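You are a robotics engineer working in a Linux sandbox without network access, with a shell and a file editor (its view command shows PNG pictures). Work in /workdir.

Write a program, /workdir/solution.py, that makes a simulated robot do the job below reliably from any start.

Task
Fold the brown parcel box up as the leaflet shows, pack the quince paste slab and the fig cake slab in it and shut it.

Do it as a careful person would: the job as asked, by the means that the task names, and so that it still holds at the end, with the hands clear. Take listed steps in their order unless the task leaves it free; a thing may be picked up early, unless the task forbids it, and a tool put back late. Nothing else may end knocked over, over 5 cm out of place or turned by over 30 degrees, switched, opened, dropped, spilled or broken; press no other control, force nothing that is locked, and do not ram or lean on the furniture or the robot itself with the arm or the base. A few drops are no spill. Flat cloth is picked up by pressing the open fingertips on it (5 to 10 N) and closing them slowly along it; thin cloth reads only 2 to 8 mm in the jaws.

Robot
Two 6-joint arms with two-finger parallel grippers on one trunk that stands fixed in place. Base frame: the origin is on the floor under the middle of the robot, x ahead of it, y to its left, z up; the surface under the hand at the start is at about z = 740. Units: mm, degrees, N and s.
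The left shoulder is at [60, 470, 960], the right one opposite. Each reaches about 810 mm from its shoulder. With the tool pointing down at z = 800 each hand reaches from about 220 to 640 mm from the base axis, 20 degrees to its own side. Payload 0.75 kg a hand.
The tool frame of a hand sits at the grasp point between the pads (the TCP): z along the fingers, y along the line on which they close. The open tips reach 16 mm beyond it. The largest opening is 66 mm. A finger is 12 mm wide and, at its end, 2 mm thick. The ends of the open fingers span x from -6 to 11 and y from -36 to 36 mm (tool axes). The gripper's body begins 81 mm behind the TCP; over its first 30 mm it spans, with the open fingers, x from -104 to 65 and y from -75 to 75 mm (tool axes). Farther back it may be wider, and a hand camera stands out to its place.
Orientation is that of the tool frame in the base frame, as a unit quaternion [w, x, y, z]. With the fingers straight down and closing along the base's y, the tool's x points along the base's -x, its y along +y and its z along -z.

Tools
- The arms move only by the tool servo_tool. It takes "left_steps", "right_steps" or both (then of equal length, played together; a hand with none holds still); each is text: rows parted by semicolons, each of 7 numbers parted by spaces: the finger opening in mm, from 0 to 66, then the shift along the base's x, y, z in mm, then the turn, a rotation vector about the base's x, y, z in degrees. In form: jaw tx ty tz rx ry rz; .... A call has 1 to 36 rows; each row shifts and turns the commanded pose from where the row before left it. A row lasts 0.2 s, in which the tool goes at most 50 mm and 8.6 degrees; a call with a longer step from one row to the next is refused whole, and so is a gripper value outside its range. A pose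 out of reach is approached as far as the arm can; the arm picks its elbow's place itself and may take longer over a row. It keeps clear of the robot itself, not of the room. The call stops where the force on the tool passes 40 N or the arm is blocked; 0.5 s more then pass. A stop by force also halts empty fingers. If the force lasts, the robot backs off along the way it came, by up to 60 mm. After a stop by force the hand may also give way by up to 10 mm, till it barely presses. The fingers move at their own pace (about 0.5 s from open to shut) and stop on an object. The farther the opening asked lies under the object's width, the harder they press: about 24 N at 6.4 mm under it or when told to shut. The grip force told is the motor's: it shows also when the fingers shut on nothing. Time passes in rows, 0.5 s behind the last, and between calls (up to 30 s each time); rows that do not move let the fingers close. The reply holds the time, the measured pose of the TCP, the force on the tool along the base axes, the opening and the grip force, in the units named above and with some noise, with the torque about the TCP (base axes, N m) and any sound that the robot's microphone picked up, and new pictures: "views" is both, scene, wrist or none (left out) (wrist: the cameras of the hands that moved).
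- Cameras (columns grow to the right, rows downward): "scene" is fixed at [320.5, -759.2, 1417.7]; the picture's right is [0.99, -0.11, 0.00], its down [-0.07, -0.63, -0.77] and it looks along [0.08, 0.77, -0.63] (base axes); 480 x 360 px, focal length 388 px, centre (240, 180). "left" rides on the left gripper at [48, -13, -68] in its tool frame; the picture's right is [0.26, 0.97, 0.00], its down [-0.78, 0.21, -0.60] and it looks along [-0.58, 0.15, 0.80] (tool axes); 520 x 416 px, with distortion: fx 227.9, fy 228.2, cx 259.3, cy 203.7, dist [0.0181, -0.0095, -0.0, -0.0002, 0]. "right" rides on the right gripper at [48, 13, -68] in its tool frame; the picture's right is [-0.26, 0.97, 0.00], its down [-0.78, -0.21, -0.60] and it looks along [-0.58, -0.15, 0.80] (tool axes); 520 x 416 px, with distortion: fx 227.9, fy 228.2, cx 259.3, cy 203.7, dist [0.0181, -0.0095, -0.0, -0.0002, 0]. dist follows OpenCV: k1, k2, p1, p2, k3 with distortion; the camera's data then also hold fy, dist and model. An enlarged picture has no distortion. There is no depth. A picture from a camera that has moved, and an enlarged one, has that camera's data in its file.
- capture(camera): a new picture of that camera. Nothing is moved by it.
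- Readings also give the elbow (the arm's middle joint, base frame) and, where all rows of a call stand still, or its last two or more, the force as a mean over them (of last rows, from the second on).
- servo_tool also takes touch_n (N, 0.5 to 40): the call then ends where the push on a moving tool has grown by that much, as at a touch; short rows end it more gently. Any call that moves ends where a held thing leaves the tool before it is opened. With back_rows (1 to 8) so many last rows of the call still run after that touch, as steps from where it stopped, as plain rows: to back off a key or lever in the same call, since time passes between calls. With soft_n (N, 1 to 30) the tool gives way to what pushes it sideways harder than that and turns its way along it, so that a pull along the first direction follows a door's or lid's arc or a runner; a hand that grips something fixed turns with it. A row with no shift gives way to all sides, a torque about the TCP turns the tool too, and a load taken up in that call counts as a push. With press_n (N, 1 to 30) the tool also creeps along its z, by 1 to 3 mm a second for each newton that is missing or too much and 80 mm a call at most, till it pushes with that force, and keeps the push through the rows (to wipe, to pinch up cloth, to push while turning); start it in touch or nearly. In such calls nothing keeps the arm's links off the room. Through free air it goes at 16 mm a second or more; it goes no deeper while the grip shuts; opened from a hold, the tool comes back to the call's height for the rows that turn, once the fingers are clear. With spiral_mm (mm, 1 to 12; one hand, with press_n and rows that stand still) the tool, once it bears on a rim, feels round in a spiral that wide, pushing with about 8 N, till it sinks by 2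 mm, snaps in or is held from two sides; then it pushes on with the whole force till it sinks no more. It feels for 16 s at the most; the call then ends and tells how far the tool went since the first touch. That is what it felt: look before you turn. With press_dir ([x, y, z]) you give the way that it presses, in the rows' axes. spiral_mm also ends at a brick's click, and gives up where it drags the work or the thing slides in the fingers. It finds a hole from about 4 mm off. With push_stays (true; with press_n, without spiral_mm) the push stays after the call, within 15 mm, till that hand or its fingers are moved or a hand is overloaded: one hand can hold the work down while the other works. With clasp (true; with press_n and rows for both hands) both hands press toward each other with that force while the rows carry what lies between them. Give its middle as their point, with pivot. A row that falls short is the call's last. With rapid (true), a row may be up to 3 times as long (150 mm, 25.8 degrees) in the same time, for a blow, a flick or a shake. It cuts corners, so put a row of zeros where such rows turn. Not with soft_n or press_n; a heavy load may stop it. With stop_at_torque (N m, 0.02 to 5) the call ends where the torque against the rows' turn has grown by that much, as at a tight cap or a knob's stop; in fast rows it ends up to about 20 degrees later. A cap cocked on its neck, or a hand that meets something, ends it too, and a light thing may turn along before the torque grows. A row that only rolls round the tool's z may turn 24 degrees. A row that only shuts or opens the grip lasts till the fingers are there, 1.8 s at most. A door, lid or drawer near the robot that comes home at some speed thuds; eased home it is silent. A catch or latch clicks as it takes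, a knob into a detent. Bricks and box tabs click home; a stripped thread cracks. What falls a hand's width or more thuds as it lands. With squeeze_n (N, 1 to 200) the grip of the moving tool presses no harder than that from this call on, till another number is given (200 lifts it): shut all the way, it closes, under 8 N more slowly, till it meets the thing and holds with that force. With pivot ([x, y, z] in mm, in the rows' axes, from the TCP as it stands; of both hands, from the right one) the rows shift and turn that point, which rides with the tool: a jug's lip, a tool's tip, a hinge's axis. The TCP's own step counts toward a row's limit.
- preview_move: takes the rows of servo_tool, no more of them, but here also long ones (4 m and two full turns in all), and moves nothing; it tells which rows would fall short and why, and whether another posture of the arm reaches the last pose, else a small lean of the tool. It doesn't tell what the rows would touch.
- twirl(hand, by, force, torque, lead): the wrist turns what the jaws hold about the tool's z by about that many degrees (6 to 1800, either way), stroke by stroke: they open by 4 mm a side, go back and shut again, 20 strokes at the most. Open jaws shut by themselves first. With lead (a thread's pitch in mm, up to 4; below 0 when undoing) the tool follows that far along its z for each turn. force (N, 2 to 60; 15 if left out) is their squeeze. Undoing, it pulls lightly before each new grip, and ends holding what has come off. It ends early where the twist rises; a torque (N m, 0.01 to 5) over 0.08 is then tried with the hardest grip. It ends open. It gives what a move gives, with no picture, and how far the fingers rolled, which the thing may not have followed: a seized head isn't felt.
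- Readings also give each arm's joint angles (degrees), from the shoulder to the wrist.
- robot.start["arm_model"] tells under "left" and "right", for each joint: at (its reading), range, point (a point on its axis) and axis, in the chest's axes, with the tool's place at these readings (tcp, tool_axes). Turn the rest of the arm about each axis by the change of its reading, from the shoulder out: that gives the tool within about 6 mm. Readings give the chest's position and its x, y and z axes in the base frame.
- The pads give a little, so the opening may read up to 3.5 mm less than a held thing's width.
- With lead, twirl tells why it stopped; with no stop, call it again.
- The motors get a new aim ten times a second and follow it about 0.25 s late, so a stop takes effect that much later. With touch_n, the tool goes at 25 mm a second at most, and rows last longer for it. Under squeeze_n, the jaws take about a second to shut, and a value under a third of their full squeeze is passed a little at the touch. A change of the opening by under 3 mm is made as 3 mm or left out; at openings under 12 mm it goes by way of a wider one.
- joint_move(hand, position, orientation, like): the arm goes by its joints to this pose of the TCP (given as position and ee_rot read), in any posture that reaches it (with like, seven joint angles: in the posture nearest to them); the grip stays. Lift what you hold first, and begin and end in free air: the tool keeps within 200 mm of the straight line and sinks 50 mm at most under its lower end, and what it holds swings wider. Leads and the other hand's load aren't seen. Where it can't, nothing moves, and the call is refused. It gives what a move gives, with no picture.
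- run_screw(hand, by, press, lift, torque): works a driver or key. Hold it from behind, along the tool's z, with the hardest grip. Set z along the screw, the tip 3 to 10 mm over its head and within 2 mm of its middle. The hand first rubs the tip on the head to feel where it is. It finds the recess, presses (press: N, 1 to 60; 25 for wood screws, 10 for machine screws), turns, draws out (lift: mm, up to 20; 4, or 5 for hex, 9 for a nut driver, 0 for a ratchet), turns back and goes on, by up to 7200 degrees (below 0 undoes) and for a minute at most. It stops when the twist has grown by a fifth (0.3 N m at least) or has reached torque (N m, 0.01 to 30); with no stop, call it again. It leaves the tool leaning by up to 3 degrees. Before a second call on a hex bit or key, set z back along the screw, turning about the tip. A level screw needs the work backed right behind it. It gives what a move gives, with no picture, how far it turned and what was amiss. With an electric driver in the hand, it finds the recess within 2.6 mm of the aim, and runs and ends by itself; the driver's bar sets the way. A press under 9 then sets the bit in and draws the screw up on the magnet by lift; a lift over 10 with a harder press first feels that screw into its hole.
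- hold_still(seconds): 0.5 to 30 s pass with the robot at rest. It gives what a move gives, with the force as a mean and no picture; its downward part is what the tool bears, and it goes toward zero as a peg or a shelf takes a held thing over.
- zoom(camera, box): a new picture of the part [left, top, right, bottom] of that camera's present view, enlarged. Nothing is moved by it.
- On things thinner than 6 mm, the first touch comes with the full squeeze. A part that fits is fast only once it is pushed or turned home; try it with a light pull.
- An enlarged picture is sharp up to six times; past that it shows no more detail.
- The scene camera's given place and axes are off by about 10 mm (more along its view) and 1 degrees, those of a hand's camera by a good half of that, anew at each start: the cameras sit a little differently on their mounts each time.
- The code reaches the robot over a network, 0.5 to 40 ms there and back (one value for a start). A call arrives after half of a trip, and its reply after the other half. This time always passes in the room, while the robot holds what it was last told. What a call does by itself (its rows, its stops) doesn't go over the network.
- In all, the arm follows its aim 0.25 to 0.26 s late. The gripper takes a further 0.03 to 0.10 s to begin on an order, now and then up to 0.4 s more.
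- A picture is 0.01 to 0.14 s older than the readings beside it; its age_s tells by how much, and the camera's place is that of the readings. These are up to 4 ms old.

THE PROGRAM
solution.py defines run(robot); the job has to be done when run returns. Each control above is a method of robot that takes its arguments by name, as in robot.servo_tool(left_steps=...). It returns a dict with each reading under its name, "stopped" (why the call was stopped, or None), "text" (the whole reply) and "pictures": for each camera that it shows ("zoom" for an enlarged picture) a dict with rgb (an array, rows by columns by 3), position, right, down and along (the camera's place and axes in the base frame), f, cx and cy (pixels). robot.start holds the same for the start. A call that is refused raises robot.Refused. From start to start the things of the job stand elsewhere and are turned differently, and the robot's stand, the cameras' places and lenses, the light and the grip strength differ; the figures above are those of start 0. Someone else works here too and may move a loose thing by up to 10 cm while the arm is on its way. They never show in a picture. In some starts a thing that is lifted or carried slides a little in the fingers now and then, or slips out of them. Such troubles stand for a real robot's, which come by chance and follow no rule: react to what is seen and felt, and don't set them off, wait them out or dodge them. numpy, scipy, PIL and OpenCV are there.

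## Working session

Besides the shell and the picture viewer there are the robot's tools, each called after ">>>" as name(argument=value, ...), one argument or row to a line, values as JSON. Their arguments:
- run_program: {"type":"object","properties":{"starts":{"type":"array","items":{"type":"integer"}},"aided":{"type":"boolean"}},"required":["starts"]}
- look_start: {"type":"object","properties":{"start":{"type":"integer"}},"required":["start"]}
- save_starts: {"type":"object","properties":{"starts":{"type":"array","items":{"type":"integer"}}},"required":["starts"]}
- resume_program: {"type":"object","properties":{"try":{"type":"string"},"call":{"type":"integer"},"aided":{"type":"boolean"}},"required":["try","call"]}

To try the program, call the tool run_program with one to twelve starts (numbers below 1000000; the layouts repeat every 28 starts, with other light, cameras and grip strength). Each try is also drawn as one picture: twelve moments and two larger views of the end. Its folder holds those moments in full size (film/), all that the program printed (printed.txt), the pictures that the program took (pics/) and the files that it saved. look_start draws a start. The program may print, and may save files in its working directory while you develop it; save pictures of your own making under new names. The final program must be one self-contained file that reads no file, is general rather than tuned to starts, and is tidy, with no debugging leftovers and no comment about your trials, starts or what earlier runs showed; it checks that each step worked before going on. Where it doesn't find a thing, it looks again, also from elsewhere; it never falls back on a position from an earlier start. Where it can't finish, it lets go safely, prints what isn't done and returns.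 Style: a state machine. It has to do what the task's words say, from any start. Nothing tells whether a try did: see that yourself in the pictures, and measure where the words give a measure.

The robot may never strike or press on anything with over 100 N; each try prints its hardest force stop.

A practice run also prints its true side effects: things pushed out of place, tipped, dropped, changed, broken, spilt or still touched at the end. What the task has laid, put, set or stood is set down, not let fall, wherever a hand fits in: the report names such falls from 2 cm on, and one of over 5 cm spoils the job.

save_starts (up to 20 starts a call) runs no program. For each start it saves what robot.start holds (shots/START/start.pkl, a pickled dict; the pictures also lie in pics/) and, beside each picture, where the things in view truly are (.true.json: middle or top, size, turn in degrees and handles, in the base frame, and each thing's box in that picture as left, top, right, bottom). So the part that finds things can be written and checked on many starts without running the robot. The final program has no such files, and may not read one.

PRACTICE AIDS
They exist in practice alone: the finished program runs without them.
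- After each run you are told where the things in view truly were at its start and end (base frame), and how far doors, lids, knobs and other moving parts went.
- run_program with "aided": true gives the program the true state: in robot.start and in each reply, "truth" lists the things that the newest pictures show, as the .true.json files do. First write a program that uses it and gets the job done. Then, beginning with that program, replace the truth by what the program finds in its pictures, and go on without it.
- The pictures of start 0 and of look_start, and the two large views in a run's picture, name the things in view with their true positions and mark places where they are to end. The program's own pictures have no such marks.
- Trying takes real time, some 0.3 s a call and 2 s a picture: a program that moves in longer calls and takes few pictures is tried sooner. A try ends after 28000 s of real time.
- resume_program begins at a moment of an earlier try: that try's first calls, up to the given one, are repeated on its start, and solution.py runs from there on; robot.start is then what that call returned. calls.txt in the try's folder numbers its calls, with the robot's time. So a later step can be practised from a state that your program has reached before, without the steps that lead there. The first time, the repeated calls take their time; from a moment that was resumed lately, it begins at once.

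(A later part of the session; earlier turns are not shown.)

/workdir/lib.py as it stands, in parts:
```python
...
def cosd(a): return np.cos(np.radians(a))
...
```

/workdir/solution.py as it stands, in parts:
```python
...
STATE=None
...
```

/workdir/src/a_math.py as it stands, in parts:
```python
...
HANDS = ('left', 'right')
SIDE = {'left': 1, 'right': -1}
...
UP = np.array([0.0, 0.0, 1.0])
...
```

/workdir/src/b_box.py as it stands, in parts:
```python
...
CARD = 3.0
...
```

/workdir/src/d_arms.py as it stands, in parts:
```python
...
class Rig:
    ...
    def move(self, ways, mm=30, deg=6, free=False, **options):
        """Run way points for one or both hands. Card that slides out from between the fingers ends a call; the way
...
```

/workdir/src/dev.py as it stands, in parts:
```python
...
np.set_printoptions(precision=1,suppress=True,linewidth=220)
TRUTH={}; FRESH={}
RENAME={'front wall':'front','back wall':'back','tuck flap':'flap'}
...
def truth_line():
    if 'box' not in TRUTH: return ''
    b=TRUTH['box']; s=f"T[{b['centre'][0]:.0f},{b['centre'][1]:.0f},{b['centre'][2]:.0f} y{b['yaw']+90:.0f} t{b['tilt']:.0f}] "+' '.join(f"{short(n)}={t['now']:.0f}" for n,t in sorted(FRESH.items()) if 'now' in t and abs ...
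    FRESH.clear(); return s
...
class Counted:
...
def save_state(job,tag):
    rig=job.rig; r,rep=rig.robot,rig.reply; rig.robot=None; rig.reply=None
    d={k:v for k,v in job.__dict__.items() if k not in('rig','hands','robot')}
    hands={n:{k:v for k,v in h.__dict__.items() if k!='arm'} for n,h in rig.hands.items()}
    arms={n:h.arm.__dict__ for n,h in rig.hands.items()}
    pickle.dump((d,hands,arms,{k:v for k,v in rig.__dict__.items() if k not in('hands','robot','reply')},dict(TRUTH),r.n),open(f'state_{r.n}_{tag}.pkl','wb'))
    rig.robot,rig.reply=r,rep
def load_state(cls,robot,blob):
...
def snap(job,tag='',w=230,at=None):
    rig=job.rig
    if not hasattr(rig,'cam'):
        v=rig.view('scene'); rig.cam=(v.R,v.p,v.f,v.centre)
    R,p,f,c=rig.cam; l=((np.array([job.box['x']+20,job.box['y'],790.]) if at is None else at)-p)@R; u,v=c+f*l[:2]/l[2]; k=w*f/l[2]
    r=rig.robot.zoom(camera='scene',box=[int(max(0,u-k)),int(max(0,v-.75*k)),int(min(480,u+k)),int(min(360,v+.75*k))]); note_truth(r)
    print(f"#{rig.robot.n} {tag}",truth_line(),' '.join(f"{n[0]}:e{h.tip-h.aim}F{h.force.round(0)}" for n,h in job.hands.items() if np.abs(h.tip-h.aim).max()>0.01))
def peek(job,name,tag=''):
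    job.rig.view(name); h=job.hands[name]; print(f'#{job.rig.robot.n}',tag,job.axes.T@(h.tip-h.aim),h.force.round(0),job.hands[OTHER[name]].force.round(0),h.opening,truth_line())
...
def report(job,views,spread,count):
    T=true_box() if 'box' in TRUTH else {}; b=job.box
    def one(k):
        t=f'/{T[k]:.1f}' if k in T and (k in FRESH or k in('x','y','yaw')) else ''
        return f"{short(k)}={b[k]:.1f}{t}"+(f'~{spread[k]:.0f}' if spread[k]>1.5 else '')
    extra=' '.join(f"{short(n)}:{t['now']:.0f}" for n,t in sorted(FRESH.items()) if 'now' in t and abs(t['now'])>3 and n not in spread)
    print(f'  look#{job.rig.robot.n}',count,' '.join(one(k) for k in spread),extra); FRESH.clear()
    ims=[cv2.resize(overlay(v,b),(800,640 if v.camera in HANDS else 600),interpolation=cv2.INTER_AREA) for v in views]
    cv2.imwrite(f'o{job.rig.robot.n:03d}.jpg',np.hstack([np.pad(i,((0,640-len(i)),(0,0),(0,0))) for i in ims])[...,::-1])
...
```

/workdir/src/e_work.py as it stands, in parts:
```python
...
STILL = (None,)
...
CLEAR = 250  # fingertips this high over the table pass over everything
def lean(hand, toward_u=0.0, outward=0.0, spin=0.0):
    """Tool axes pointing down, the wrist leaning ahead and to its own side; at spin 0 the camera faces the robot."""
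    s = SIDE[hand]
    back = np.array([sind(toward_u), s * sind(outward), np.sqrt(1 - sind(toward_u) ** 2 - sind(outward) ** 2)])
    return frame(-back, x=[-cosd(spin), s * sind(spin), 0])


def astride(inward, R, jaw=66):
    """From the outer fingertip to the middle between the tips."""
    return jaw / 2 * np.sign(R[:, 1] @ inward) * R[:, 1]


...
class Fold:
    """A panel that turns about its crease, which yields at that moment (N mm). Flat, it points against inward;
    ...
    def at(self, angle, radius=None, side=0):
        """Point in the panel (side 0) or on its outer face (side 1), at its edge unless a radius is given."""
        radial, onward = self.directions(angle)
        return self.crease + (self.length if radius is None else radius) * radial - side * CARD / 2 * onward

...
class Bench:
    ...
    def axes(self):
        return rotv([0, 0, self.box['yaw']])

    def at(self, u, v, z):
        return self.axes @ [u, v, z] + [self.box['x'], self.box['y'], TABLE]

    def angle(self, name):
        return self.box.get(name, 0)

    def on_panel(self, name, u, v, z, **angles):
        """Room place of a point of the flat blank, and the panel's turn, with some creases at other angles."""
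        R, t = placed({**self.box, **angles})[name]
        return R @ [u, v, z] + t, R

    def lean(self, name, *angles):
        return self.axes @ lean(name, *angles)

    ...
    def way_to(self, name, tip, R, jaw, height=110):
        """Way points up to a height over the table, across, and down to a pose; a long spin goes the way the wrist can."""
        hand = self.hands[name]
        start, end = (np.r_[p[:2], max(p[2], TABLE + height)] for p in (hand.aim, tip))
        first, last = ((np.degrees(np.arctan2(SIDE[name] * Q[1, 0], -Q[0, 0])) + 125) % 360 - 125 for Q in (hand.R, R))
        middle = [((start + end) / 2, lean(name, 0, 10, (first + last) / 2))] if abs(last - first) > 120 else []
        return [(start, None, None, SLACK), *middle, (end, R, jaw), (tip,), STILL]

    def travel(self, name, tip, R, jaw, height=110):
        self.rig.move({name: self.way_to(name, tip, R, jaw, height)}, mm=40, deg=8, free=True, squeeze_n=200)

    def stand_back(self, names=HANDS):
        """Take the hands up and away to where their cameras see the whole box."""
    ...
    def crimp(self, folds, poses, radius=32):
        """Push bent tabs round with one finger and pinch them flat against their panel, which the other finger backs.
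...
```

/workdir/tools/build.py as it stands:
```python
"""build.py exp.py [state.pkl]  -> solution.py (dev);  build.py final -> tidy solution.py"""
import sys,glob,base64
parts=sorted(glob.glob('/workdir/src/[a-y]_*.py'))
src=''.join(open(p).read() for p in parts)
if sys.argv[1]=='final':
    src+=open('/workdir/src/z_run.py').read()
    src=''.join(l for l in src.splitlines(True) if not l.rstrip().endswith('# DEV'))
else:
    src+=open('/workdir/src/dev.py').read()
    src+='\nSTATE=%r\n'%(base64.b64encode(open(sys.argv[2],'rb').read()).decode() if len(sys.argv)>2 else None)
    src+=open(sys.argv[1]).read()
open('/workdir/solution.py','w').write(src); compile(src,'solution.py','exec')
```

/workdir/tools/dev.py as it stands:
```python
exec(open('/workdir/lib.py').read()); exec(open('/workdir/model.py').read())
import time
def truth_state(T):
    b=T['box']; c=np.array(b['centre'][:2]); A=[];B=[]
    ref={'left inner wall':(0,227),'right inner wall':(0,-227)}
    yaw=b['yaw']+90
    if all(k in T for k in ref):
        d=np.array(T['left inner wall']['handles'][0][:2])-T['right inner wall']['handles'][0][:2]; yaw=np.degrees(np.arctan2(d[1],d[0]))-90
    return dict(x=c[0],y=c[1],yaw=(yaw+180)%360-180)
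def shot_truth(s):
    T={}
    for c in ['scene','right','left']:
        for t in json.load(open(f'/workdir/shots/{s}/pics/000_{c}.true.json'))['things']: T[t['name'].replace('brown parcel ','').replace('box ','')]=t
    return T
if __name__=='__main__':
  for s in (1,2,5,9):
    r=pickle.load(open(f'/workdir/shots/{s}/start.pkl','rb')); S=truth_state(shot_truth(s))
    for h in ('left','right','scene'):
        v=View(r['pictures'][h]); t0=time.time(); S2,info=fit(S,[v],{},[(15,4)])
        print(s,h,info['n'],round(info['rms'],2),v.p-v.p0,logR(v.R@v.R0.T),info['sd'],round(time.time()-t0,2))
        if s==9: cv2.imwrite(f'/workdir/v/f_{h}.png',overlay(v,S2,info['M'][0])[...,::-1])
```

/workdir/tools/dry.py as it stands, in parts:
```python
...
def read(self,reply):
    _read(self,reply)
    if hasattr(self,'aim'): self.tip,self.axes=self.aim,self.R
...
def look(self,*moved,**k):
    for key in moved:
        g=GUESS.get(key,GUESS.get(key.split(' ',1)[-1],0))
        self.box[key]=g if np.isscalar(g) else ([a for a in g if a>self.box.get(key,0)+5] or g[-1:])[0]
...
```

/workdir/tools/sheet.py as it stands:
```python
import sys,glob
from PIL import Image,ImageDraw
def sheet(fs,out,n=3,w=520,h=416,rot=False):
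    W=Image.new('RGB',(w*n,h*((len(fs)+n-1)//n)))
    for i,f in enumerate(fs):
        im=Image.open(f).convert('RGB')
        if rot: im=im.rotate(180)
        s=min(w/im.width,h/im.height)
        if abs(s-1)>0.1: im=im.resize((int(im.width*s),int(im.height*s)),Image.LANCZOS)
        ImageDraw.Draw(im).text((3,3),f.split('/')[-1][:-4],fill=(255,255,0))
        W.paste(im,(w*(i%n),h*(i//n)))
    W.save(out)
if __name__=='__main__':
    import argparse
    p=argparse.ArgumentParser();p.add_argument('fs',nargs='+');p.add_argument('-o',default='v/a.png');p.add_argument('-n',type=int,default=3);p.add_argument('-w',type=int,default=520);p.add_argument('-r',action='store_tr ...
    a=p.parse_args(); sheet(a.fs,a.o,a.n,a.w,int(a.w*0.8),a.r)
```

>>> resume_program(
  try="086_start0",
  call=265,
  aided=true,
)

```text
start 0: the program ran to its end; ended at 551 s after 64 calls; force stops 0; side effects: none; picture: runs/087_start0/film.png
truly, at the start (base frame, mm): brown parcel box middle [331.0, 38.0, 741.0], turned -89.0 degrees; quince paste slab middle [463.0, 295.0, 750.0], turned -106.0 degrees; brown parcel box inside top [335.0, 38.0, 743.0], turned -89.0 degrees; fig cake slab middle [377.0, -335.0, 750.0], turned -114.0 degrees; brown parcel box left back ear middle [416.0, 160.0, 741.0], turned to 0.0 degrees (shut 90.0, open 0.0); brown parcel box right wall top middle [334.0, -129.0, 741.0], turned to 0.0 degrees (shut 90.0, open 0.0); brown parcel box right inner wall middle [335.0, -164.0, 741.0], turned to 0.0 degrees (shut 90.0, open 0.0); brown parcel box left wall top middle [327.0, 205.0, 741.0], turned to 0.0 degrees (shut 90.0, open 0.0); brown parcel box left inner wall middle [326.0, 240.0, 741.0], turned to 0.0 degrees (shut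 90.0, open 0.0); brown parcel box right outer wall middle [334.0, -93.0, 741.0], turned to -0.0 degrees (shut 90.0, open 0.0); brown parcel box left outer wall middle [328.0, 169.0, 741.0], turned to -0.0 degrees (shut 90.0, open 0.0); brown parcel box right front ear middle [246.0, -84.0, 741.0], turned to -0.0 degrees (shut 90.0, open 0.0); brown parcel box left lid wing middle [505.0, 153.0, 741.0], turned to 0.0 degrees (shut 90.0, open 0.0); brown parcel box right back ear middle [421.0, -80.0, 741.0], turned to 0.0 degrees (shut 90.0, open 0.0); brown parcel box left front ear middle [241.0, 156.0, 741.0], turned to -0.0 degrees (shut 90.0, open 0.0); brown parcel box back wall middle [420.0, 40.0, 741.0], turned to -0.0 degrees (shut 90.0, open 0.0)
truly, at the end (base frame, mm): brown parcel box middle [357.0, 2.0, 741.0], turned -91.0 degrees; quince paste slab middle [359.0, 36.0, 753.0], turned 179.0 degrees; brown parcel box inside top [361.0, 2.0, 743.0], turned -91.0 degrees; fig cake slab middle [357.0, -32.0, 753.0], turned 0.0 degrees; brown parcel box right lid wing middle [391.0, -85.0, 862.0], turned to 91.3 degrees (shut 90.0, open 0.0); brown parcel box left lid wing middle [393.0, 88.0, 862.0], turned to 91.6 degrees (shut 90.0, open 0.0); brown parcel box tuck flap middle [418.0, 1.0, 945.0], turned to 0.0 degrees (shut 90.0, open 0.0); brown parcel box right wall top middle [356.0, -93.0, 807.0], turned to 82.0 degrees (shut 90.0, open 0.0); brown parcel box left wall top middle [358.0, 97.0, 807.0], turned to 80.7 degrees (shut 90.0, open 0.0); brown parcel box lid middle [416.0, 2.0, 861.0], turned to -1.1 degrees (shut 90.0, open 0.0); brown parcel box right outer wall middle [356.0, -96.0, 774.0], turned to 89.6 degrees (shut 90.0, open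 0.0); brown parcel box right inner wall middle [357.0, -89.0, 775.0], turned to 97.3 degrees (shut 90.0, open 0.0); brown parcel box left outer wall middle [358.0, 101.0, 774.0], turned to 89.6 degrees (shut 90.0, open 0.0); brown parcel box left front ear middle [327.0, 97.0, 773.0], turned to 89.5 degrees (shut 90.0, open 0.0); brown parcel box left inner wall middle [358.0, 93.0, 776.0], turned to 98.5 degrees (shut 90.0, open 0.0); brown parcel box right back ear middle [388.0, -93.0, 773.0], turned to 89.5 degrees (shut 90.0, open 0.0)
truly, parts that move: brown parcel box left back ear turns from 90 (shut) to 0 (open) degrees: 0 at the start, 0 to 90 on the way, 89.5 at the end; brown parcel box right wall top turns from 90 (shut) to 0 (open) degrees: 0 at the start, 0 to 98.4 on the way, 82 at the end; brown parcel box right inner wall turns from 90 (shut) to 0 (open) degrees: 0 at the start, 0 to 108.6 on the way, 97.3 at the end; brown parcel box left wall top turns from 90 (shut) to 0 (open) degrees: 0 at the start, 0 to 81 on the way, 80.7 at the end; brown parcel box left inner wall turns from 90 (shut) to 0 (open) degrees: 0 at the start, 0 to 110.9 on the way, 98.5 at the end; brown parcel box right outer wall turns from 90 (shut) to 0 (open) degrees: -0 at the start, -0.6 to 90.4 on the way, 89.6 at the end; brown parcel box left outer wall turns from 90 (shut) to 0 (open) degrees: -0 at the start, -0 to 90.4 on the way, 89.6 at the end; brown parcel box right front ear turns from 90 (shut) to 0 (open) degrees: -0 at the start, -0 to 90 on the way, 89.5 at the end
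.6~2 lfe=89.2/89.5~2 lbe=90.8/89.5~2 ro=90.2/89.6~2 rt=80.0/82.0~2 ri=99.0/97.3~2 rfe=84.6/89.5 rbe=89.7/89.5~2 
   slab {'fig cake slab': array([ 377. , -336.5,   65.6])} [377.0, -335.0, 750.0] -114.0
#290 gripped [-2.7 -0.5 -0.4] [-2. -0.  3.] [ 5. -6.  1.] 44.0 T[356,4,741 y1 t0] lfe=90 li=99 lo=90 lt=81 rbe=90 ri=97 ro=90 rt=82
#292 over [0. 0. 0.] [-4. -7. -0.] [ 6. -6.  1.] 44.0 T[356,4,741 y1 t0] back=89 front=89 li=99 lo=90 lt=81 rbe=90 ri=97 ro=90 rt=82
#295 in [ 0.5  0.9 -0.1] [-3. -7.  3.] [ 5. -6.  1.] 44.0 T[356,4,741 y1 t0] back=89 front=89 lbe=90 lfe=90 li=99 lo=90 lt=81 rbe=90 ri=97 ro=90 rt=82
  look#300 716 x=358.2/356.0 y=3.4/4.0 yaw=0.2/1.0 front=88.6/89.1 back=89.2/89.1 lo=89.5/89.6 lt=79.7/80.7~2 li=99.0/98.6~2 lfe=89.3/89.5~2 lbe=90.8~2 ro=90.6/89.6~2 rt=80.0/82.0~2 ri=99.0/97.3~2 rfe=84.7/89.5 rbe=89.6/89.5~2 
#304 pinched [-3.3  0.9 -4. ] [1. 1. 2.] [-1. -1.  2.] 2.0 T[355,4,741 y1 t0] lbe=90 li=99 lo=90 lt=81 rbe=90 ri=97 ro=90 rt=82
#306 twisted [-2.1  0.9 -2.6] [-6. 10. -0.] [-1. -2.  4.] 2.2 T[356,6,742 y0 t0] lbe=90 lfe=90 li=99 lo=90 lt=81 lw=124 rbe=90 ro=90 rt=82
#308 pinched [-2.5  0.9 -2. ] [-2. -1.  3.] [ 5. -6. -2.] 2.0 T[355,6,742 y0 t0] lbe=90 lfe=90 li=99 lo=90 lt=81 lw=59 lid=-2 rbe=90 ro=90 rt=82
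#310 twisted [-1.2  0.3 -1.4] [-6. -9.  1.] [ 4. -4. -3.] 2.2 T[358,6,742 y1 t0] lbe=90 li=99 lo=90 lt=81 lw=58 rbe=90 ri=97 ro=90 rt=82 rw=124
  look#316 657 x=359.7/357.0 y=4.6/5.0 yaw=-0.4/0.0 front=88.0 back=90.5 lo=89.9/89.6 lt=79.7/80.7~2 li=99.0/98.6~2 lfe=89.4/89.5~2 lbe=90.8/89.5~2 lw=54.4/57.6~4 ro=91.1/89.6~2 rt=80.0/82.0~2 ri=99.0/97.3~2 rfe=84.6/89.5 rbe=89.5/89.5~2 rw=57.2/56.7~8 
#319 beside [-1.8 -0.3 -2. ] [-1.  1.  2.] [-2. -2.  2.] 42.0 T[357,5,741 y0 t0] lbe=90 li=99 lo=90 lt=81 lw=58 rbe=90 ri=97 ro=90 rt=82 rw=57
#321 round [-1.1  2.6 -4.2] [-5.  7.  0.] [-6. -8.  1.] 19.3 T[357,4,741 y0 t0] back=90 lbe=90 li=99 lo=90 lt=81 lw=147 rbe=90 ri=97 ro=90 rt=82 rw=149
#323 crimped [-0.8  2.7 -3.6] [-2.  7.  1.] [-3. -7.  3.] 5.7 T[356,3,741 y0 t0] back=90 lbe=90 li=98 lt=81 lw=172 rbe=90 ri=97 ro=90 rt=82 rw=172
#324 crimped [-0.9 -2.4 -2.9] [-3. -7.  3.] [-2.  7.  1.] 6.2 T[356,3,741 y0 t0] back=90 lbe=90 li=98 lt=81 lw=172 rbe=90 ri=97 ro=90 rt=82 rw=172
  look#329 669 x=359.8/357.0 y=1.5/2.0 yaw=-1.1/-1.0 front=88.1 back=89.5 lo=89.7/89.6 lt=79.6/80.7~2 li=99.0/98.5~2 lfe=89.4/89.5~2 lbe=90.8/89.5~2 lw=86.7/91.6~5 ro=91.4/89.6~2 rt=80.0/82.0~2 ri=99.0/97.3~2 rfe=84.7/89.5 rbe=89.4/89.5~2 rw=55.4/91.3~7
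```

```bash
cd /workdir
cat >> src/f_job.py <<'EOF'

    def steady(self, name):
        """Hold the box down with both fingertips on the top of that hand's side wall, clear of the lid's way."""
        spot, R = self.at(-12, SIDE[name] * 93, 73), self.lean(name, 0, 56, -90)
        self.travel(name, spot + 12 * UP, R, 66, 130)
        self.rig.move({name: [(spot, R), (None, None, None, -20 * UP), STILL]}, mm=5)
        peek(self, name, 'steady')  # DEV

    def flap_fold(self, lid):
        crease, R = self.on_panel('lid', 231.4, 25, CARD / 2, lid=lid)
        return Fold(crease, -R[:, 0], 44, 420, R[:, 2])

    def bend_flap(self):
        """Pinch the flap and swing it level; then the upper finger pushes it on round."""
        self.steady('left')
        fold, rig = self.flap_fold(self.angle('lid')), self.rig
        start = 90 - self.angle('back') - self.angle('lid')

        def pinch(a):
            return fold.at(a), self.lean('right', start - 0.88 * a, 0, 90)

        def finger(a, gap=0):
            R = self.lean('right', start - np.interp(a, [90, 140], [76, 60]), 0, 90)
            return fold.at(a, side=1) + astride(fold.inward, R, 26) - gap * R[:, 2], R, 26

        self.travel('right', fold.at(0) + 35 * UP, pinch(0)[1], 40, CLEAR + 10)
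        rig.move({'right': [pinch(0), STILL]}, mm=15)
        rig.move({'right': [(None, None, 0), STILL]})
        peek(self, 'right', 'pinched')  # DEV
        rig.move({'right': [pinch(a) for a in np.linspace(0, 88, 15)] + [STILL]})
        snap(self, 'level')  # DEV
        rig.move({'right': [finger(a) for a in np.linspace(92, 142, 11)] + [STILL]})
        snap(self, 'round')  # DEV
        rig.move({'right': [finger(a) for a in np.linspace(135, 70, 8)] + [finger(70, 40)]})

    def fold_flap(self):
        fold = self.flap_fold(self.angle('lid'))
        return self.crimp({'right': fold}, {'right': self.lean('right', 90 - self.angle('back') - self.angle('lid'), 0, 90)})

    def shut_lid(self):
        """One finger brings the lid down, the other keeps the flap bent in till it is behind the front wall."""
        rig, upright = self.rig, 90 - self.angle('back')

        def fork(lid, flap=115, away=0):
            fold, tilt = self.flap_fold(upright + lid), np.interp(lid, [0, 66], [10, -40])
            R, front = self.lean('right', tilt, 0, 90), fold.at(flap, 34, 1)
            jaw = ((front - fold.crease) @ fold.up + CARD / 2) / cosd(lid + tilt)
            return front - astride(fold.up, R, jaw) - away * R[:, 2], R, jaw + away / 2

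        def press(lid, force=0):
            R = self.lean('right', np.interp(lid, [66, 90], [-40, -15]), 0, 90)
            return self.on_panel('lid', 202, 25, 0, lid=upright + lid)[0] + astride(-self.axes[:, 0], R), R, 66, -force * UP

        start = self.angle('lid') - upright
        self.travel('right', *fork(start, 115, 40), 220)
        rig.move({'right': [fork(start, 115, 12), fork(start), STILL]}, mm=8)
        snap(self, 'fork')  # DEV
        rig.move({'right': [fork(a) for a in np.linspace(start, 50, 10)] + [STILL]})
        snap(self, '50')  # DEV
        rig.move({'right': [fork(a) for a in np.linspace(50, 66, 5)] + [STILL]})
        snap(self, '66')  # DEV
        rig.move({'right': [press(a, 5) for a in np.linspace(69, 90, 7)] + [press(90, 12), STILL]})
        snap(self, 'pressed')  # DEV
EOF
cat > exp.py <<'EOF'
def run(robot):
    job=load_state(Job,robot,STATE); rig=job.rig; R,L=job.hands['right'],job.hands['left']
    job.box.update({'left wing':91,'right wing':91})
    job.bend_flap(); snap(job,'bent'); save_state(job,'flapbent')
    print(job.fold_flap()); snap(job,'crimped'); save_state(job,'flap')
    job.shut_lid(); save_state(job,'pressed')
    job.stand_back(); snap(job,'end')
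EOF
cat >> tools/dry.py <<'EOF'
EOF
python3 tools/build.py exp.py runs/087_start0/state_329_wings.pkl && python3 tools/dry.py | grep -v '^ \.'
```

```text
REACH right [ 393.   -37.3 1000. ] 1.5 [ 53.  52.  14.  -1. 113. -10.]
REACH right [398.2  -4.7 971.1] 11.7 [ 55.  54.  17.   0. 107. -32.]
REACH right [419.9  25.3 960.4] 44.2 [ 55.  56.  17.   0. 105. -32.]
REACH right [419.9  25.3 960.4] 44.2 [ 55.  56.  17.   0. 105. -32.]
REACH right [395.1  25.8 989.9] 1.0 [ 64.  56.  13. -21. 100. -29.]
REACH right [394.2 -10.5 984.1] 9.3 [ 54.  53.  17.   0. 108. -32.]
REACH right [419.2  25.3 954.7] 42.3 [ 55.  57.  17.   0. 104. -32.]
REACH right [416.5  25.4 888.9] 24.7 [ 55.  62.  17.   0.  99. -32.]
REACH right [411.   25.5 893.5] 23.0 [ 55.  62.  17.   0. 100. -31.]
REACH right [410.3  25.5 999.6] 52.4 [ 55.  53.  17.   0. 108. -31.]
REACH right [388.   -6.2 923.3] 7.6 [ 53.  59.  17.   7. 107. -32.]
REACH right [403.9  25.6 901. ] 37.6 [ 53.  62.  17.   7. 105. -32.]
243 rows
```

```bash
cd /workdir && cat > exp.py <<'EOF'
def run(robot):
    job=load_state(Job,robot,STATE); rig=job.rig; R,L=job.hands['right'],job.hands['left']
    job.box.update({'left wing':91,'right wing':91})
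    def spot(h,up=0): return job.at(-12, SIDE[h] * 93, 73+up), job.lean(h, 0, 56, -90), 66
    rig.move({h:job.way_to(h,*spot(h,12),130) for h in HANDS},mm=40,deg=8,free=True)
    rig.move({h:[spot(h),(None,None,None,-7*UP),STILL] for h in HANDS},mm=5)
    job.box.update(x=335,y=-90,yaw=0)
    rig.move({h:[spot(h),STILL] for h in HANDS},mm=6)
    job.stand_back(); job.look(); save_state(job,'moved')
    job.bend_flap(); snap(job,'bent'); save_state(job,'flapbent')
    print(job.fold_flap()); snap(job,'crimped'); save_state(job,'flap')
    job.shut_lid(); save_state(job,'pressed')
    job.stand_back(); snap(job,'end')
EOF
python3 tools/build.py exp.py runs/087_start0/state_329_wings.pkl && python3 tools/dry.py
```

```text
 . save_state moved
 . peek left steady
 . peek right pinched
 . snap level
 . snap round
 . snap bent
 . save_state flapbent
 . peek left beside
 . peek left round
 . peek right crimped
 . snap crimped
 . save_state flap
 . snap fork
 . snap 50
 . snap 66
 . snap pressed
 . save_state pressed
 . snap end
378 rows
```

>>> resume_program(
  try="087_start0",
  call=329,
  aided=true,
)

```text
start 0: the program crashed; ended at 615 s after 39 calls; force stops 1, the hardest at 53 N; side effects: sweet box lid is still touched; sweet box flap is still touched; sweet box left side is still touched; sweet box left roll is still touched; picture: runs/088_start0/film.png
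truly, at the start (base frame, mm): brown parcel box middle [331.0, 38.0, 741.0], turned -89.0 degrees; quince paste slab middle [463.0, 295.0, 750.0], turned -106.0 degrees; brown parcel box inside top [335.0, 38.0, 743.0], turned -89.0 degrees; fig cake slab middle [377.0, -335.0, 750.0], turned -114.0 degrees; brown parcel box left back ear middle [416.0, 160.0, 741.0], turned to 0.0 degrees (shut 90.0, open 0.0); brown parcel box right wall top middle [334.0, -129.0, 741.0], turned to 0.0 degrees (shut 90.0, open 0.0); brown parcel box right inner wall middle [335.0, -164.0, 741.0], turned to 0.0 degrees (shut 90.0, open 0.0); brown parcel box left wall top middle [327.0, 205.0, 741.0], turned to 0.0 degrees (shut 90.0, open 0.0); brown parcel box left inner wall middle [326.0, 240.0, 741.0], turned to 0.0 degrees (shut 90.0, open 0.0); brown parcel box right outer wall middle [334.0, -93.0, 741.0], turned to -0.0 degrees (shut 90.0, open 0.0); brown parcel box left outer wall middle [328.0, 169.0, 741.0], turned to -0.0 degrees (shut 90.0, open 0.0); brown parcel box right front ear middle [246.0, -84.0, 741.0], turned to -0.0 degrees (shut 90.0, open 0.0); brown parcel box left lid wing middle [505.0, 153.0, 741.0], turned to 0.0 degrees (shut 90.0, open 0.0); brown parcel box right back ear middle [421.0, -80.0, 741.0], turned to 0.0 degrees (shut 90.0, open 0.0); brown parcel box left front ear middle [241.0, 156.0, 741.0], turned to -0.0 degrees (shut 90.0, open 0.0); brown parcel box back wall middle [420.0, 40.0, 741.0], turned to -0.0 degrees (shut 90.0, open 0.0)
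truly, at the end (base frame, mm): brown parcel box middle [339.0, -85.0, 741.0], turned -89.0 degrees; quince paste slab middle [340.0, -50.0, 753.0], turned -180.0 degrees; brown parcel box inside top [343.0, -85.0, 743.0], turned -89.0 degrees; fig cake slab middle [340.0, -119.0, 753.0], turned 1.0 degrees; brown parcel box left wall top middle [337.0, 9.0, 807.0], turned to 80.8 degrees (shut 90.0, open 0.0); brown parcel box tuck flap middle [297.0, -86.0, 858.0], turned to 93.3 degrees (shut 90.0, open 0.0); brown parcel box left lid wing middle [338.0, 1.0, 826.0], turned to 91.5 degrees (shut 90.0, open 0.0); brown parcel box left outer wall middle [337.0, 13.0, 774.0], turned to 90.4 degrees (shut 90.0, open 0.0); brown parcel box left inner wall middle [338.0, 6.0, 776.0], turned to 98.5 degrees (shut 90.0, open 0.0); brown parcel box left front ear middle [306.0, 9.0, 773.0], turned to 90.0 degrees (shut 90.0, open 0.0); brown parcel box lid middle [355.0, -85.0, 844.0], turned to 47.6 degrees (shut 90.0, open 0.0); brown parcel box front wall middle [282.0, -86.0, 774.0], turned to 89.5 degrees (shut 90.0, open 0.0); brown parcel box right lid wing middle [340.0, -171.0, 826.0], turned to 91.2 degrees (shut 90.0, open 0.0); brown parcel box back wall middle [396.0, -84.0, 774.0], turned to 89.7 degrees (shut 90.0, open 0.0); brown parcel box right wall top middle [341.0, -180.0, 807.0], turned to 82.5 degrees (shut 90.0, open 0.0); brown parcel box right front ear middle [309.0, -181.0, 773.0], turned to 89.5 degrees (shut 90.0, open 0.0)
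truly, parts that move: brown parcel box left back ear turns from 90 (shut) to 0 (open) degrees: 0 at the start, 0 to 90.4 on the way, 90 at the end; brown parcel box right wall top turns from 90 (shut) to 0 (open) degrees: 0 at the start, 0 to 82.5 on the way, 82.5 at the end; brown parcel box right inner wall turns from 90 (shut) to 0 (open) degrees: 0 at the start, 0 to 97.3 on the way, 96.9 at the end; brown parcel box left wall top turns from 90 (shut) to 0 (open) degrees: 0 at the start, 0 to 80.8 on the way, 80.8 at the end; brown parcel box left inner wall turns from 90 (shut) to 0 (open) degrees: 0 at the start, 0 to 98.6 on the way, 98.5 at the end; brown parcel box right outer wall turns from 90 (shut) to 0 (open) degrees: -0 at the start, -0 to 90.4 on the way, 89.6 at the end; brown parcel box left outer wall turns from 90 (shut) to 0 (open) degrees: -0 at the start, -0 to 90.4 on the way, 90.4 at the end; brown parcel box right front ear turns from 90 (shut) to 0 (open) degrees: -0 at the start, -0 to 89.5 on the way, 89.5 at the end
.]
#348 round T[339,-85,741 y1 t0] back=89 flap=127 front=90 lbe=90 lfe=90 li=98 lo=90 lt=81 lw=92 rt=82 rw=91 l:e[-0.9  1.  -0.8]F[ 1. -0. 22.] r:e[ 7.5 -0.1 16.5]F[-3. -8. 16.]
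#350 bent T[339,-85,741 y1 t0] back=91 flap=67 front=90 lbe=90 lfe=90 li=98 lo=90 lt=81 lw=92 rt=82 rw=91 l:e[-0.7  0.9 -0.7]F[ 1.  0. 23.] r:e[  2.   -3.1 -12.7]F[ 1.  7. -5.]
#353 beside [-0.8  0.9 -0.8] [-1.  0. 23.] [11. 11.  2.] 65.5 T[339,-85,741 y1 t0] back=91 flap=66 front=90 lbe=90 lfe=90 li=98 lo=90 lt=81 lw=92 rt=82 rw=91
#355 round [-0.8  0.9 -0.8] [ 0.  0. 22.] [-1. -1.  9.] 65.7 T[339,-85,741 y1 t0] back=90 flap=134 front=90 lbe=90 lfe=90 li=98 lo=90 lt=81 lw=92 rt=82 rw=91
#357 crimped [-0.8 -1.7  6.8] [-4. -5.  6.] [ 0.  0. 22.] 4.8 T[339,-85,741 y1 t0] back=90 flap=172 front=90 lbe=90 lfe=90 li=98 lo=90 lt=81 lw=92 rt=82 rw=91
{'right': 4.8}
#359 crimped T[339,-85,741 y1 t0] back=89 flap=88 front=90 lbe=90 lfe=90 li=98 lo=90 lt=81 lw=92 rt=82 rw=91 l:e[-0.7  0.9 -0.8]F[-0. -0. 24.] r:e[-0.5 -1.5  0.2]F[ -8. -11.  -4.]
#362 fork T[339,-85,741 y1 t0] back=89 flap=119 front=90 lbe=90 lfe=90 li=98 lo=90 lt=81 lw=92 lid=3 ri=97 rt=82 rw=91 l:e[-0.7  0.9 -0.8]F[-0.  1. 24.] r:e[-2.6 -0.2 -3.6]F[9. 9. 3.]
#364 50 T[339,-85,741 y1 t0] back=91 flap=113 front=90 lfe=90 li=98 lo=90 lt=81 lw=92 lid=47 ri=97 rt=82 rw=91 l:e[-0.7  0.9 -0.8]F[ 1. -0. 25.] r:e[-2.3 -0.6  3.3]F[ 0. -3.  2.]
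#366 66 T[339,-85,741 y1 t0] back=91 flap=114 front=90 lfe=90 li=98 lo=90 lt=81 lw=92 lid=61 rfe=90 rt=82 rw=91 l:e[-0.7  0.9 -0.8]F[-0. -1. 24.] r:e[-2.3 -0.6  4.9]F[0. 3. 5.]
NOTE stopped in row 7 (right hand): the force on the tool passed its limit at 53 N (the reading []
Traceback (most recent call last):
  File "solution.py", line 1241, in run
    job.shut_lid(); save_state(job,'pressed')
    ~~~~~~~~~~~~^^
  File "solution.py", line 1135, in shut_lid
    rig.move({'right': [press(a, 5) for a in np.linspace(69, 90, 7)] + [press(90, 12), STILL]})
    ~~~~~~~~^^^^^^^^^^^^^^^^^^^^^^^^^^^^^^^^^^^^^^^^^^^^^^^^^^^^^^^^^^^^^^^^^^^^^^^^^^^^^^^^^^^
  File "solution.py", line 508, in move
    raise Hitch(stop)
<run_path>.Hitch: stopped in row 7 (right hand): the force on the tool passed its limit at 53 N (the readings are from after the stop); the commanded pose is now the measured one
```

```bash
cd /workdir && head -c 1500 runs/088_start0/printed.txt; ls runs/088_start0/pics/*.png runs/088_start0/state*; python3 tools/sheet.py $(ls runs/088_start0/pics/*zoom*.png | tail -7) -n 4 -w 440
```

```text
  look#336 663 x=341.1/339.0 y=-85.8/-85.0 yaw=0.6/1.0 front=88.4/89.5 back=89.4/89.6 lo=89.9/89.6 lt=79.6/80.8~2 li=99.0/98.5~2 lfe=89.5/89.5~2 lbe=90.8/89.5~2 lw=91.1/91.5~2 ro=91.7/89.6~2 rt=80.0/82.4~2 ri=99.0/96.9~2 rfe=84.4/89.5 rbe=89.3~2 rw=90.9/91.2~2 
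#339 steady [-0.9  0.9 -0.6] [ 1.  0. 22.] [5. 3. 2.] 65.7 T[339,-85,741 y1 t0] back=90 front=90 lbe=90 lfe=90 li=98 lo=90 lt=81 lw=92 rt=82 rw=91
#343 pinched [ -1.2  -0.2 -20.3] [11. 12.  3.] [ 2.  0. 23.] 2.0 T[339,-85,741 y1 t0] back=90 front=90 lbe=90 lfe=90 li=98 lo=90 lt=81 lw=92 ri=97 rt=82 rw=91
#346 level T[339,-85,741 y1 t0] back=90 flap=69 front=90 lbe=90 lfe=90 li=98 lo=90 lt=81 lw=92 lid=8 ri=97 rt=82 rw=91 l:e[-0.8  1.  -0.7]F[ 1. -0. 23.] r:e[-0.4  0.5  1.2]F[-1. -1. 10.]
#348 round T[339,-85,741 y1 t0] back=89 flap=127 front=90 lbe=90 lfe=90 li=98 lo=90 lt=81 lw=92 rt=82 rw=91 l:e[-0.9  1.  -0.8]F[ 1. -0. 22.] r:e[ 7.5 -0.1 16.5]F[-3. -8. 16.]
#350 bent T[339,-85,741 y1 t0] back=91 flap=67 front=90 lbe=90 lfe=90 li=98 lo=90 lt=81 lw=92 rt=82 rw=91 l:e[-0.7  0.9 -0.7]F[ 1.  0. 23.] r:e[  2.   -3.1 -12.7]F[ 1.  7. -5.]
#353 beside [-0.8  0.9 -0.8] [-1.  0. 23.] [11. 11.  2.] 65.5 T[339,-85,741 y1 t0] back=91 flap=66 front=90 lbe=90 lfe=90 li=98 lo=90 lt=81 lw=92 rt=82 rw=91
#355 round [-0.8  0.9 -0.8] [ 0.  0. 22.] [-1. -1.  9.] 65.7 T[339,-85,741 y1 t0] back=90 flap=134 front=90 lbe=90 lfe=90 li=98 lo=90 lt=81 lw=92 rt=82 rw=91
#357 crimped [-0.8 -1.7  6.8] [-4. -5.  6.] [ 0.  0. 22.] 4.8 T[339,-85,741 runs/088_start0/pics/380_zoom.png
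runs/088_start0/pics/386_left.png
runs/088_start0/pics/387_right.png
runs/088_start0/pics/388_zoom.png
runs/088_start0/pics/391_left.png
runs/088_start0/pics/395_right.png
runs/088_start0/pics/397_scene.png
runs/088_start0/pics/398_zoom.png
runs/088_start0/pics/400_zoom.png
runs/088_start0/pics/402_zoom.png
runs/088_start0/pics/405_left.png
runs/088_start0/pics/407_left.png
runs/088_start0/pics/409_right.png
runs/088_start0/pics/411_zoom.png
runs/088_start0/pics/414_zoom.png
runs/088_start0/pics/416_zoom.png
runs/088_start0/pics/418_zoom.png
runs/088_start0/state_336_moved.pkl
runs/088_start0/state_350_flapbent.pkl
runs/088_start0/state_359_flap.pkl
```

View /workdir/v/a.png

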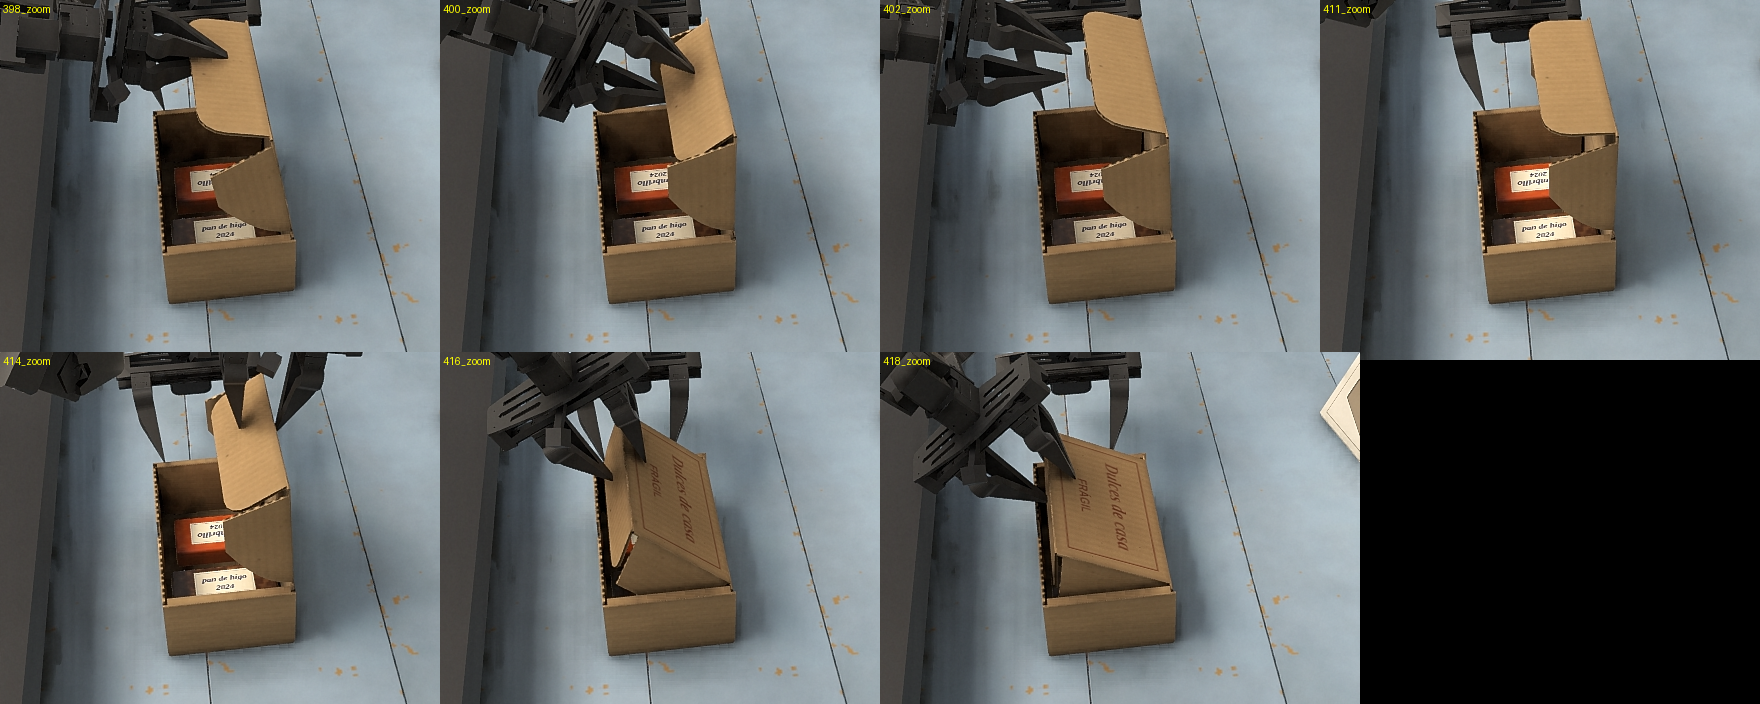

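```bash
cd /workdir && python3 - <<'EOF'
s=open('/workdir/src/f_job.py').read()
a=s.index("        def fork(lid, flap=115, away=0):")
s=s[:a]+'''        def fork(lid, away=0):
            fold, tilt = self.flap_fold(upright + lid), np.interp(lid, [0, 68], [10, -42])
            R, front = self.lean('right', tilt, 0, 90), fold.at(115, 31, 1)
            jaw = ((front - fold.crease) @ fold.up + CARD / 2) / cosd(lid + tilt)
            return front - astride(fold.up, R, jaw) - away * R[:, 2], R, jaw + away / 2, (lid - start) / 14 * fold.up

        def press(lid, force):
            tilt, jaw, u = (np.interp(lid, [68, 82], ends) for ends in ([-42, -25], [34, 48], [206, 212]))
            R = self.lean('right', tilt, 0, 90)
            return self.on_panel('lid', u, 25, 0, lid=upright + lid)[0] + astride(-self.axes[:, 0], R, jaw), R, jaw, -force * UP

        start = self.angle('lid') - upright
        self.travel('right', *fork(start, 40)[:3], 220)
        rig.move({'right': [fork(start, 20), STILL]}, mm=8, free=True)
        rig.move({'right': [fork(start, 12), fork(start), STILL]}, mm=8)
        snap(self, 'fork')  # DEV
        rig.move({'right': [fork(a) for a in np.linspace(start, 68, 14)] + [STILL]})
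        snap(self, '68')  # DEV
        rig.move({'right': [press(a, 6) for a in (70, 73, 76, 79, 82)] + [STILL]})
        snap(self, '82')  # DEV
        rig.move({'right': [press(a, 6) for a in (85, 88, 90)] + [press(90, 12), STILL]})
        snap(self, 'pressed')  # DEV
'''
open('/workdir/src/f_job.py','w').write(s)
s=open('/workdir/src/dev.py').read()
s=s.replace("if 'now' in t and abs(t['now'])>1.5)","if 'now' in t and abs(t['now']-SAID.get(n,0))>2)\n    SAID.update({n:t['now'] for n,t in FRESH.items() if 'now' in t and abs(t['now']-SAID.get(n,0))>2})").replace("TRUTH={}; FRESH={}","TRUTH={}; FRESH={}; SAID={}")
s=s.replace("' '.join(one(k) for k in spread),extra)","' '.join(one(k) for k in spread if k in('x','y','yaw') or abs(b[k]-SAID.get(k,0))>2.5 or (k in FRESH and abs(b[k]-T[k])>6)),extra); SAID.update({k:b[k] for k in spread})")
open('/workdir/src/dev.py','w').write(s)
EOF
cat > exp.py <<'EOF'
def run(robot):
    job=load_state(Job,robot,STATE); rig=job.rig; R,L=job.hands['right'],job.hands['left']
    job.shut_lid(); save_state(job,'pressed')
    job.stand_back(); snap(job,'end')
EOF
python3 tools/build.py exp.py runs/088_start0/state_359_flap.pkl && python3 tools/dry.py | grep -v '^ \.'
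```

```text
100 rows
```

>>> resume_program(
  try="088_start0",
  call=359,
  aided=true,
)

```text
start 0: the program ran to its end; ended at 622 s after 12 calls; force stops 0; side effects: none; picture: runs/089_start0/film.png
truly, at the start (base frame, mm): brown parcel box middle [331.0, 38.0, 741.0], turned -89.0 degrees; quince paste slab middle [463.0, 295.0, 750.0], turned -106.0 degrees; brown parcel box inside top [335.0, 38.0, 743.0], turned -89.0 degrees; fig cake slab middle [377.0, -335.0, 750.0], turned -114.0 degrees; brown parcel box left back ear middle [416.0, 160.0, 741.0], turned to 0.0 degrees (shut 90.0, open 0.0); brown parcel box right wall top middle [334.0, -129.0, 741.0], turned to 0.0 degrees (shut 90.0, open 0.0); brown parcel box right inner wall middle [335.0, -164.0, 741.0], turned to 0.0 degrees (shut 90.0, open 0.0); brown parcel box left wall top middle [327.0, 205.0, 741.0], turned to 0.0 degrees (shut 90.0, open 0.0); brown parcel box left inner wall middle [326.0, 240.0, 741.0], turned to 0.0 degrees (shut 90.0, open 0.0); brown parcel box right outer wall middle [334.0, -93.0, 741.0], turned to -0.0 degrees (shut 90.0, open 0.0); brown parcel box left outer wall middle [328.0, 169.0, 741.0], turned to -0.0 degrees (shut 90.0, open 0.0); brown parcel box right front ear middle [246.0, -84.0, 741.0], turned to -0.0 degrees (shut 90.0, open 0.0); brown parcel box left lid wing middle [505.0, 153.0, 741.0], turned to 0.0 degrees (shut 90.0, open 0.0); brown parcel box right back ear middle [421.0, -80.0, 741.0], turned to 0.0 degrees (shut 90.0, open 0.0); brown parcel box left front ear middle [241.0, 156.0, 741.0], turned to -0.0 degrees (shut 90.0, open 0.0); brown parcel box back wall middle [420.0, 40.0, 741.0],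 turned to -0.0 degrees (shut 90.0, open 0.0)
truly, at the end (base frame, mm): brown parcel box middle [339.0, -85.0, 741.0], turned -89.0 degrees; quince paste slab middle [340.0, -51.0, 753.0], turned -179.0 degrees; brown parcel box inside top [343.0, -85.0, 743.0], turned -89.0 degrees; fig cake slab middle [340.0, -119.0, 753.0], turned 1.0 degrees; brown parcel box left lid wing middle [335.0, 1.0, 822.0], turned to 91.5 degrees (shut 90.0, open 0.0); brown parcel box left wall top middle [337.0, 10.0, 807.0], turned to 80.8 degrees (shut 90.0, open 0.0); brown parcel box right lid wing middle [339.0, -172.0, 822.0], turned to 91.2 degrees (shut 90.0, open 0.0); brown parcel box right wall top middle [341.0, -180.0, 807.0], turned to 82.4 degrees (shut 90.0, open 0.0); brown parcel box tuck flap middle [290.0, -86.0, 853.0], turned to 87.4 degrees (shut 90.0, open 0.0); brown parcel box left outer wall middle [337.0, 13.0, 774.0], turned to 89.6 degrees (shut 90.0, open 0.0); brown parcel box left inner wall middle [337.0, 6.0, 776.0], turned to 98.5 degrees (shut 90.0, open 0.0); brown parcel box lid middle [352.0, -85.0, 841.0], turned to 50.4 degrees (shut 90.0, open 0.0); brown parcel box right outer wall middle [341.0, -184.0, 774.0], turned to 89.6 degrees (shut 90.0, open 0.0); brown parcel box right inner wall middle [341.0, -176.0, 775.0], turned to 96.9 degrees (shut 90.0, open 0.0); brown parcel box right back ear middle [372.0, -180.0, 772.0], turned to 89.5 degrees (shut 90.0, open 0.0); brown parcel box front wall middle [282.0, -86.0, 774.0], turned to 89.3 degrees (shut 90.0, open 0.0)
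truly, parts that move: brown parcel box left back ear turns from 90 (shut) to 0 (open) degrees: 0 at the start, 0 to 90.4 on the way, 89.5 at the end; brown parcel box right wall top turns from 90 (shut) to 0 (open) degrees: 0 at the start, 0 to 82.4 on the way, 82.4 at the end; brown parcel box right inner wall turns from 90 (shut) to 0 (open) degrees: 0 at the start, 0 to 97.3 on the way, 96.9 at the end; brown parcel box left wall top turns from 90 (shut) to 0 (open) degrees: 0 at the start, 0 to 80.8 on the way, 80.8 at the end; brown parcel box left inner wall turns from 90 (shut) to 0 (open) degrees: 0 at the start, 0 to 98.5 on the way, 98.5 at the end; brown parcel box right outer wall turns from 90 (shut) to 0 (open) degrees: -0 at the start, -0 to 90.4 on the way, 89.6 at the end; brown parcel box left outer wall turns from 90 (shut) to 0 (open) degrees: -0 at the start, -0 to 90.4 on the way, 89.6 at the end; brown parcel box right front ear turns from 90 (shut) to 0 (open) degrees: -0 at the start, -0 to -0 on the way, -0 at the end
#363 fork T[339,-85,741 y1 t0] back=89 flap=108 front=90 lbe=90 lfe=90 li=98 lo=90 lt=81 lw=92 rt=82 rw=91 l:e[-0.9  0.9 -0.8]F[-0.  1. 23.] r:e[-0.4  0.5  2.9]F[10. 11.  3.]
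#365 68 T[339,-85,741 y1 t0] lid=65 l:e[-0.9  1.  -0.8]F[ 0.  0. 24.] r:e[-5.1 -2.2  4. ]F[-1.  2.  5.]
#367 82 T[339,-85,741 y1 t0] flap=98 lid=80 l:e[-0.9  1.  -0.8]F[-1.  0. 25.] r:e[-0.9 -7.1 -0.7]F[ 1. -1. -1.]
#369 pressed T[339,-85,741 y1 t0] flap=88 lid=91 l:e[-0.9  0.9 -0.8]F[-1.  0. 24.] r:e[-3.8 -9.8 -4.7]F[2. 1. 5.]
#371 end T[339,-85,741 y1 t0] lid=50 ri=97 ro=90
```

```bash
cd /workdir && python3 - <<'EOF'
s=open('/workdir/src/f_job.py').read()
s=s.replace("def fork(lid, away=0):","def fork(lid, flap=115, away=0):").replace("fold.at(115, 31, 1)","fold.at(flap, 31, 1)")
s=s.replace("""        self.travel('right', *fork(start, 40)[:3], 220)
        rig.move({'right': [fork(start, 20), STILL]}, mm=8, free=True)
        rig.move({'right': [fork(start, 12), fork(start), STILL]}, mm=8)
""","""        self.travel('right', *fork(start, 70, 30)[:3], 215)
        rig.move({'right': [fork(start, 70, 10), STILL]}, mm=8, free=True)
        rig.move({'right': [fork(start, a) for a in range(70, 116, 9)] + [STILL]}, mm=8)
""")
open('/workdir/src/f_job.py','w').write(s)
EOF
python3 tools/build.py exp.py runs/088_start0/state_350_flapbent.pkl && python3 tools/dry.py | grep -v '^ \.'
```

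```text
113 rows
```

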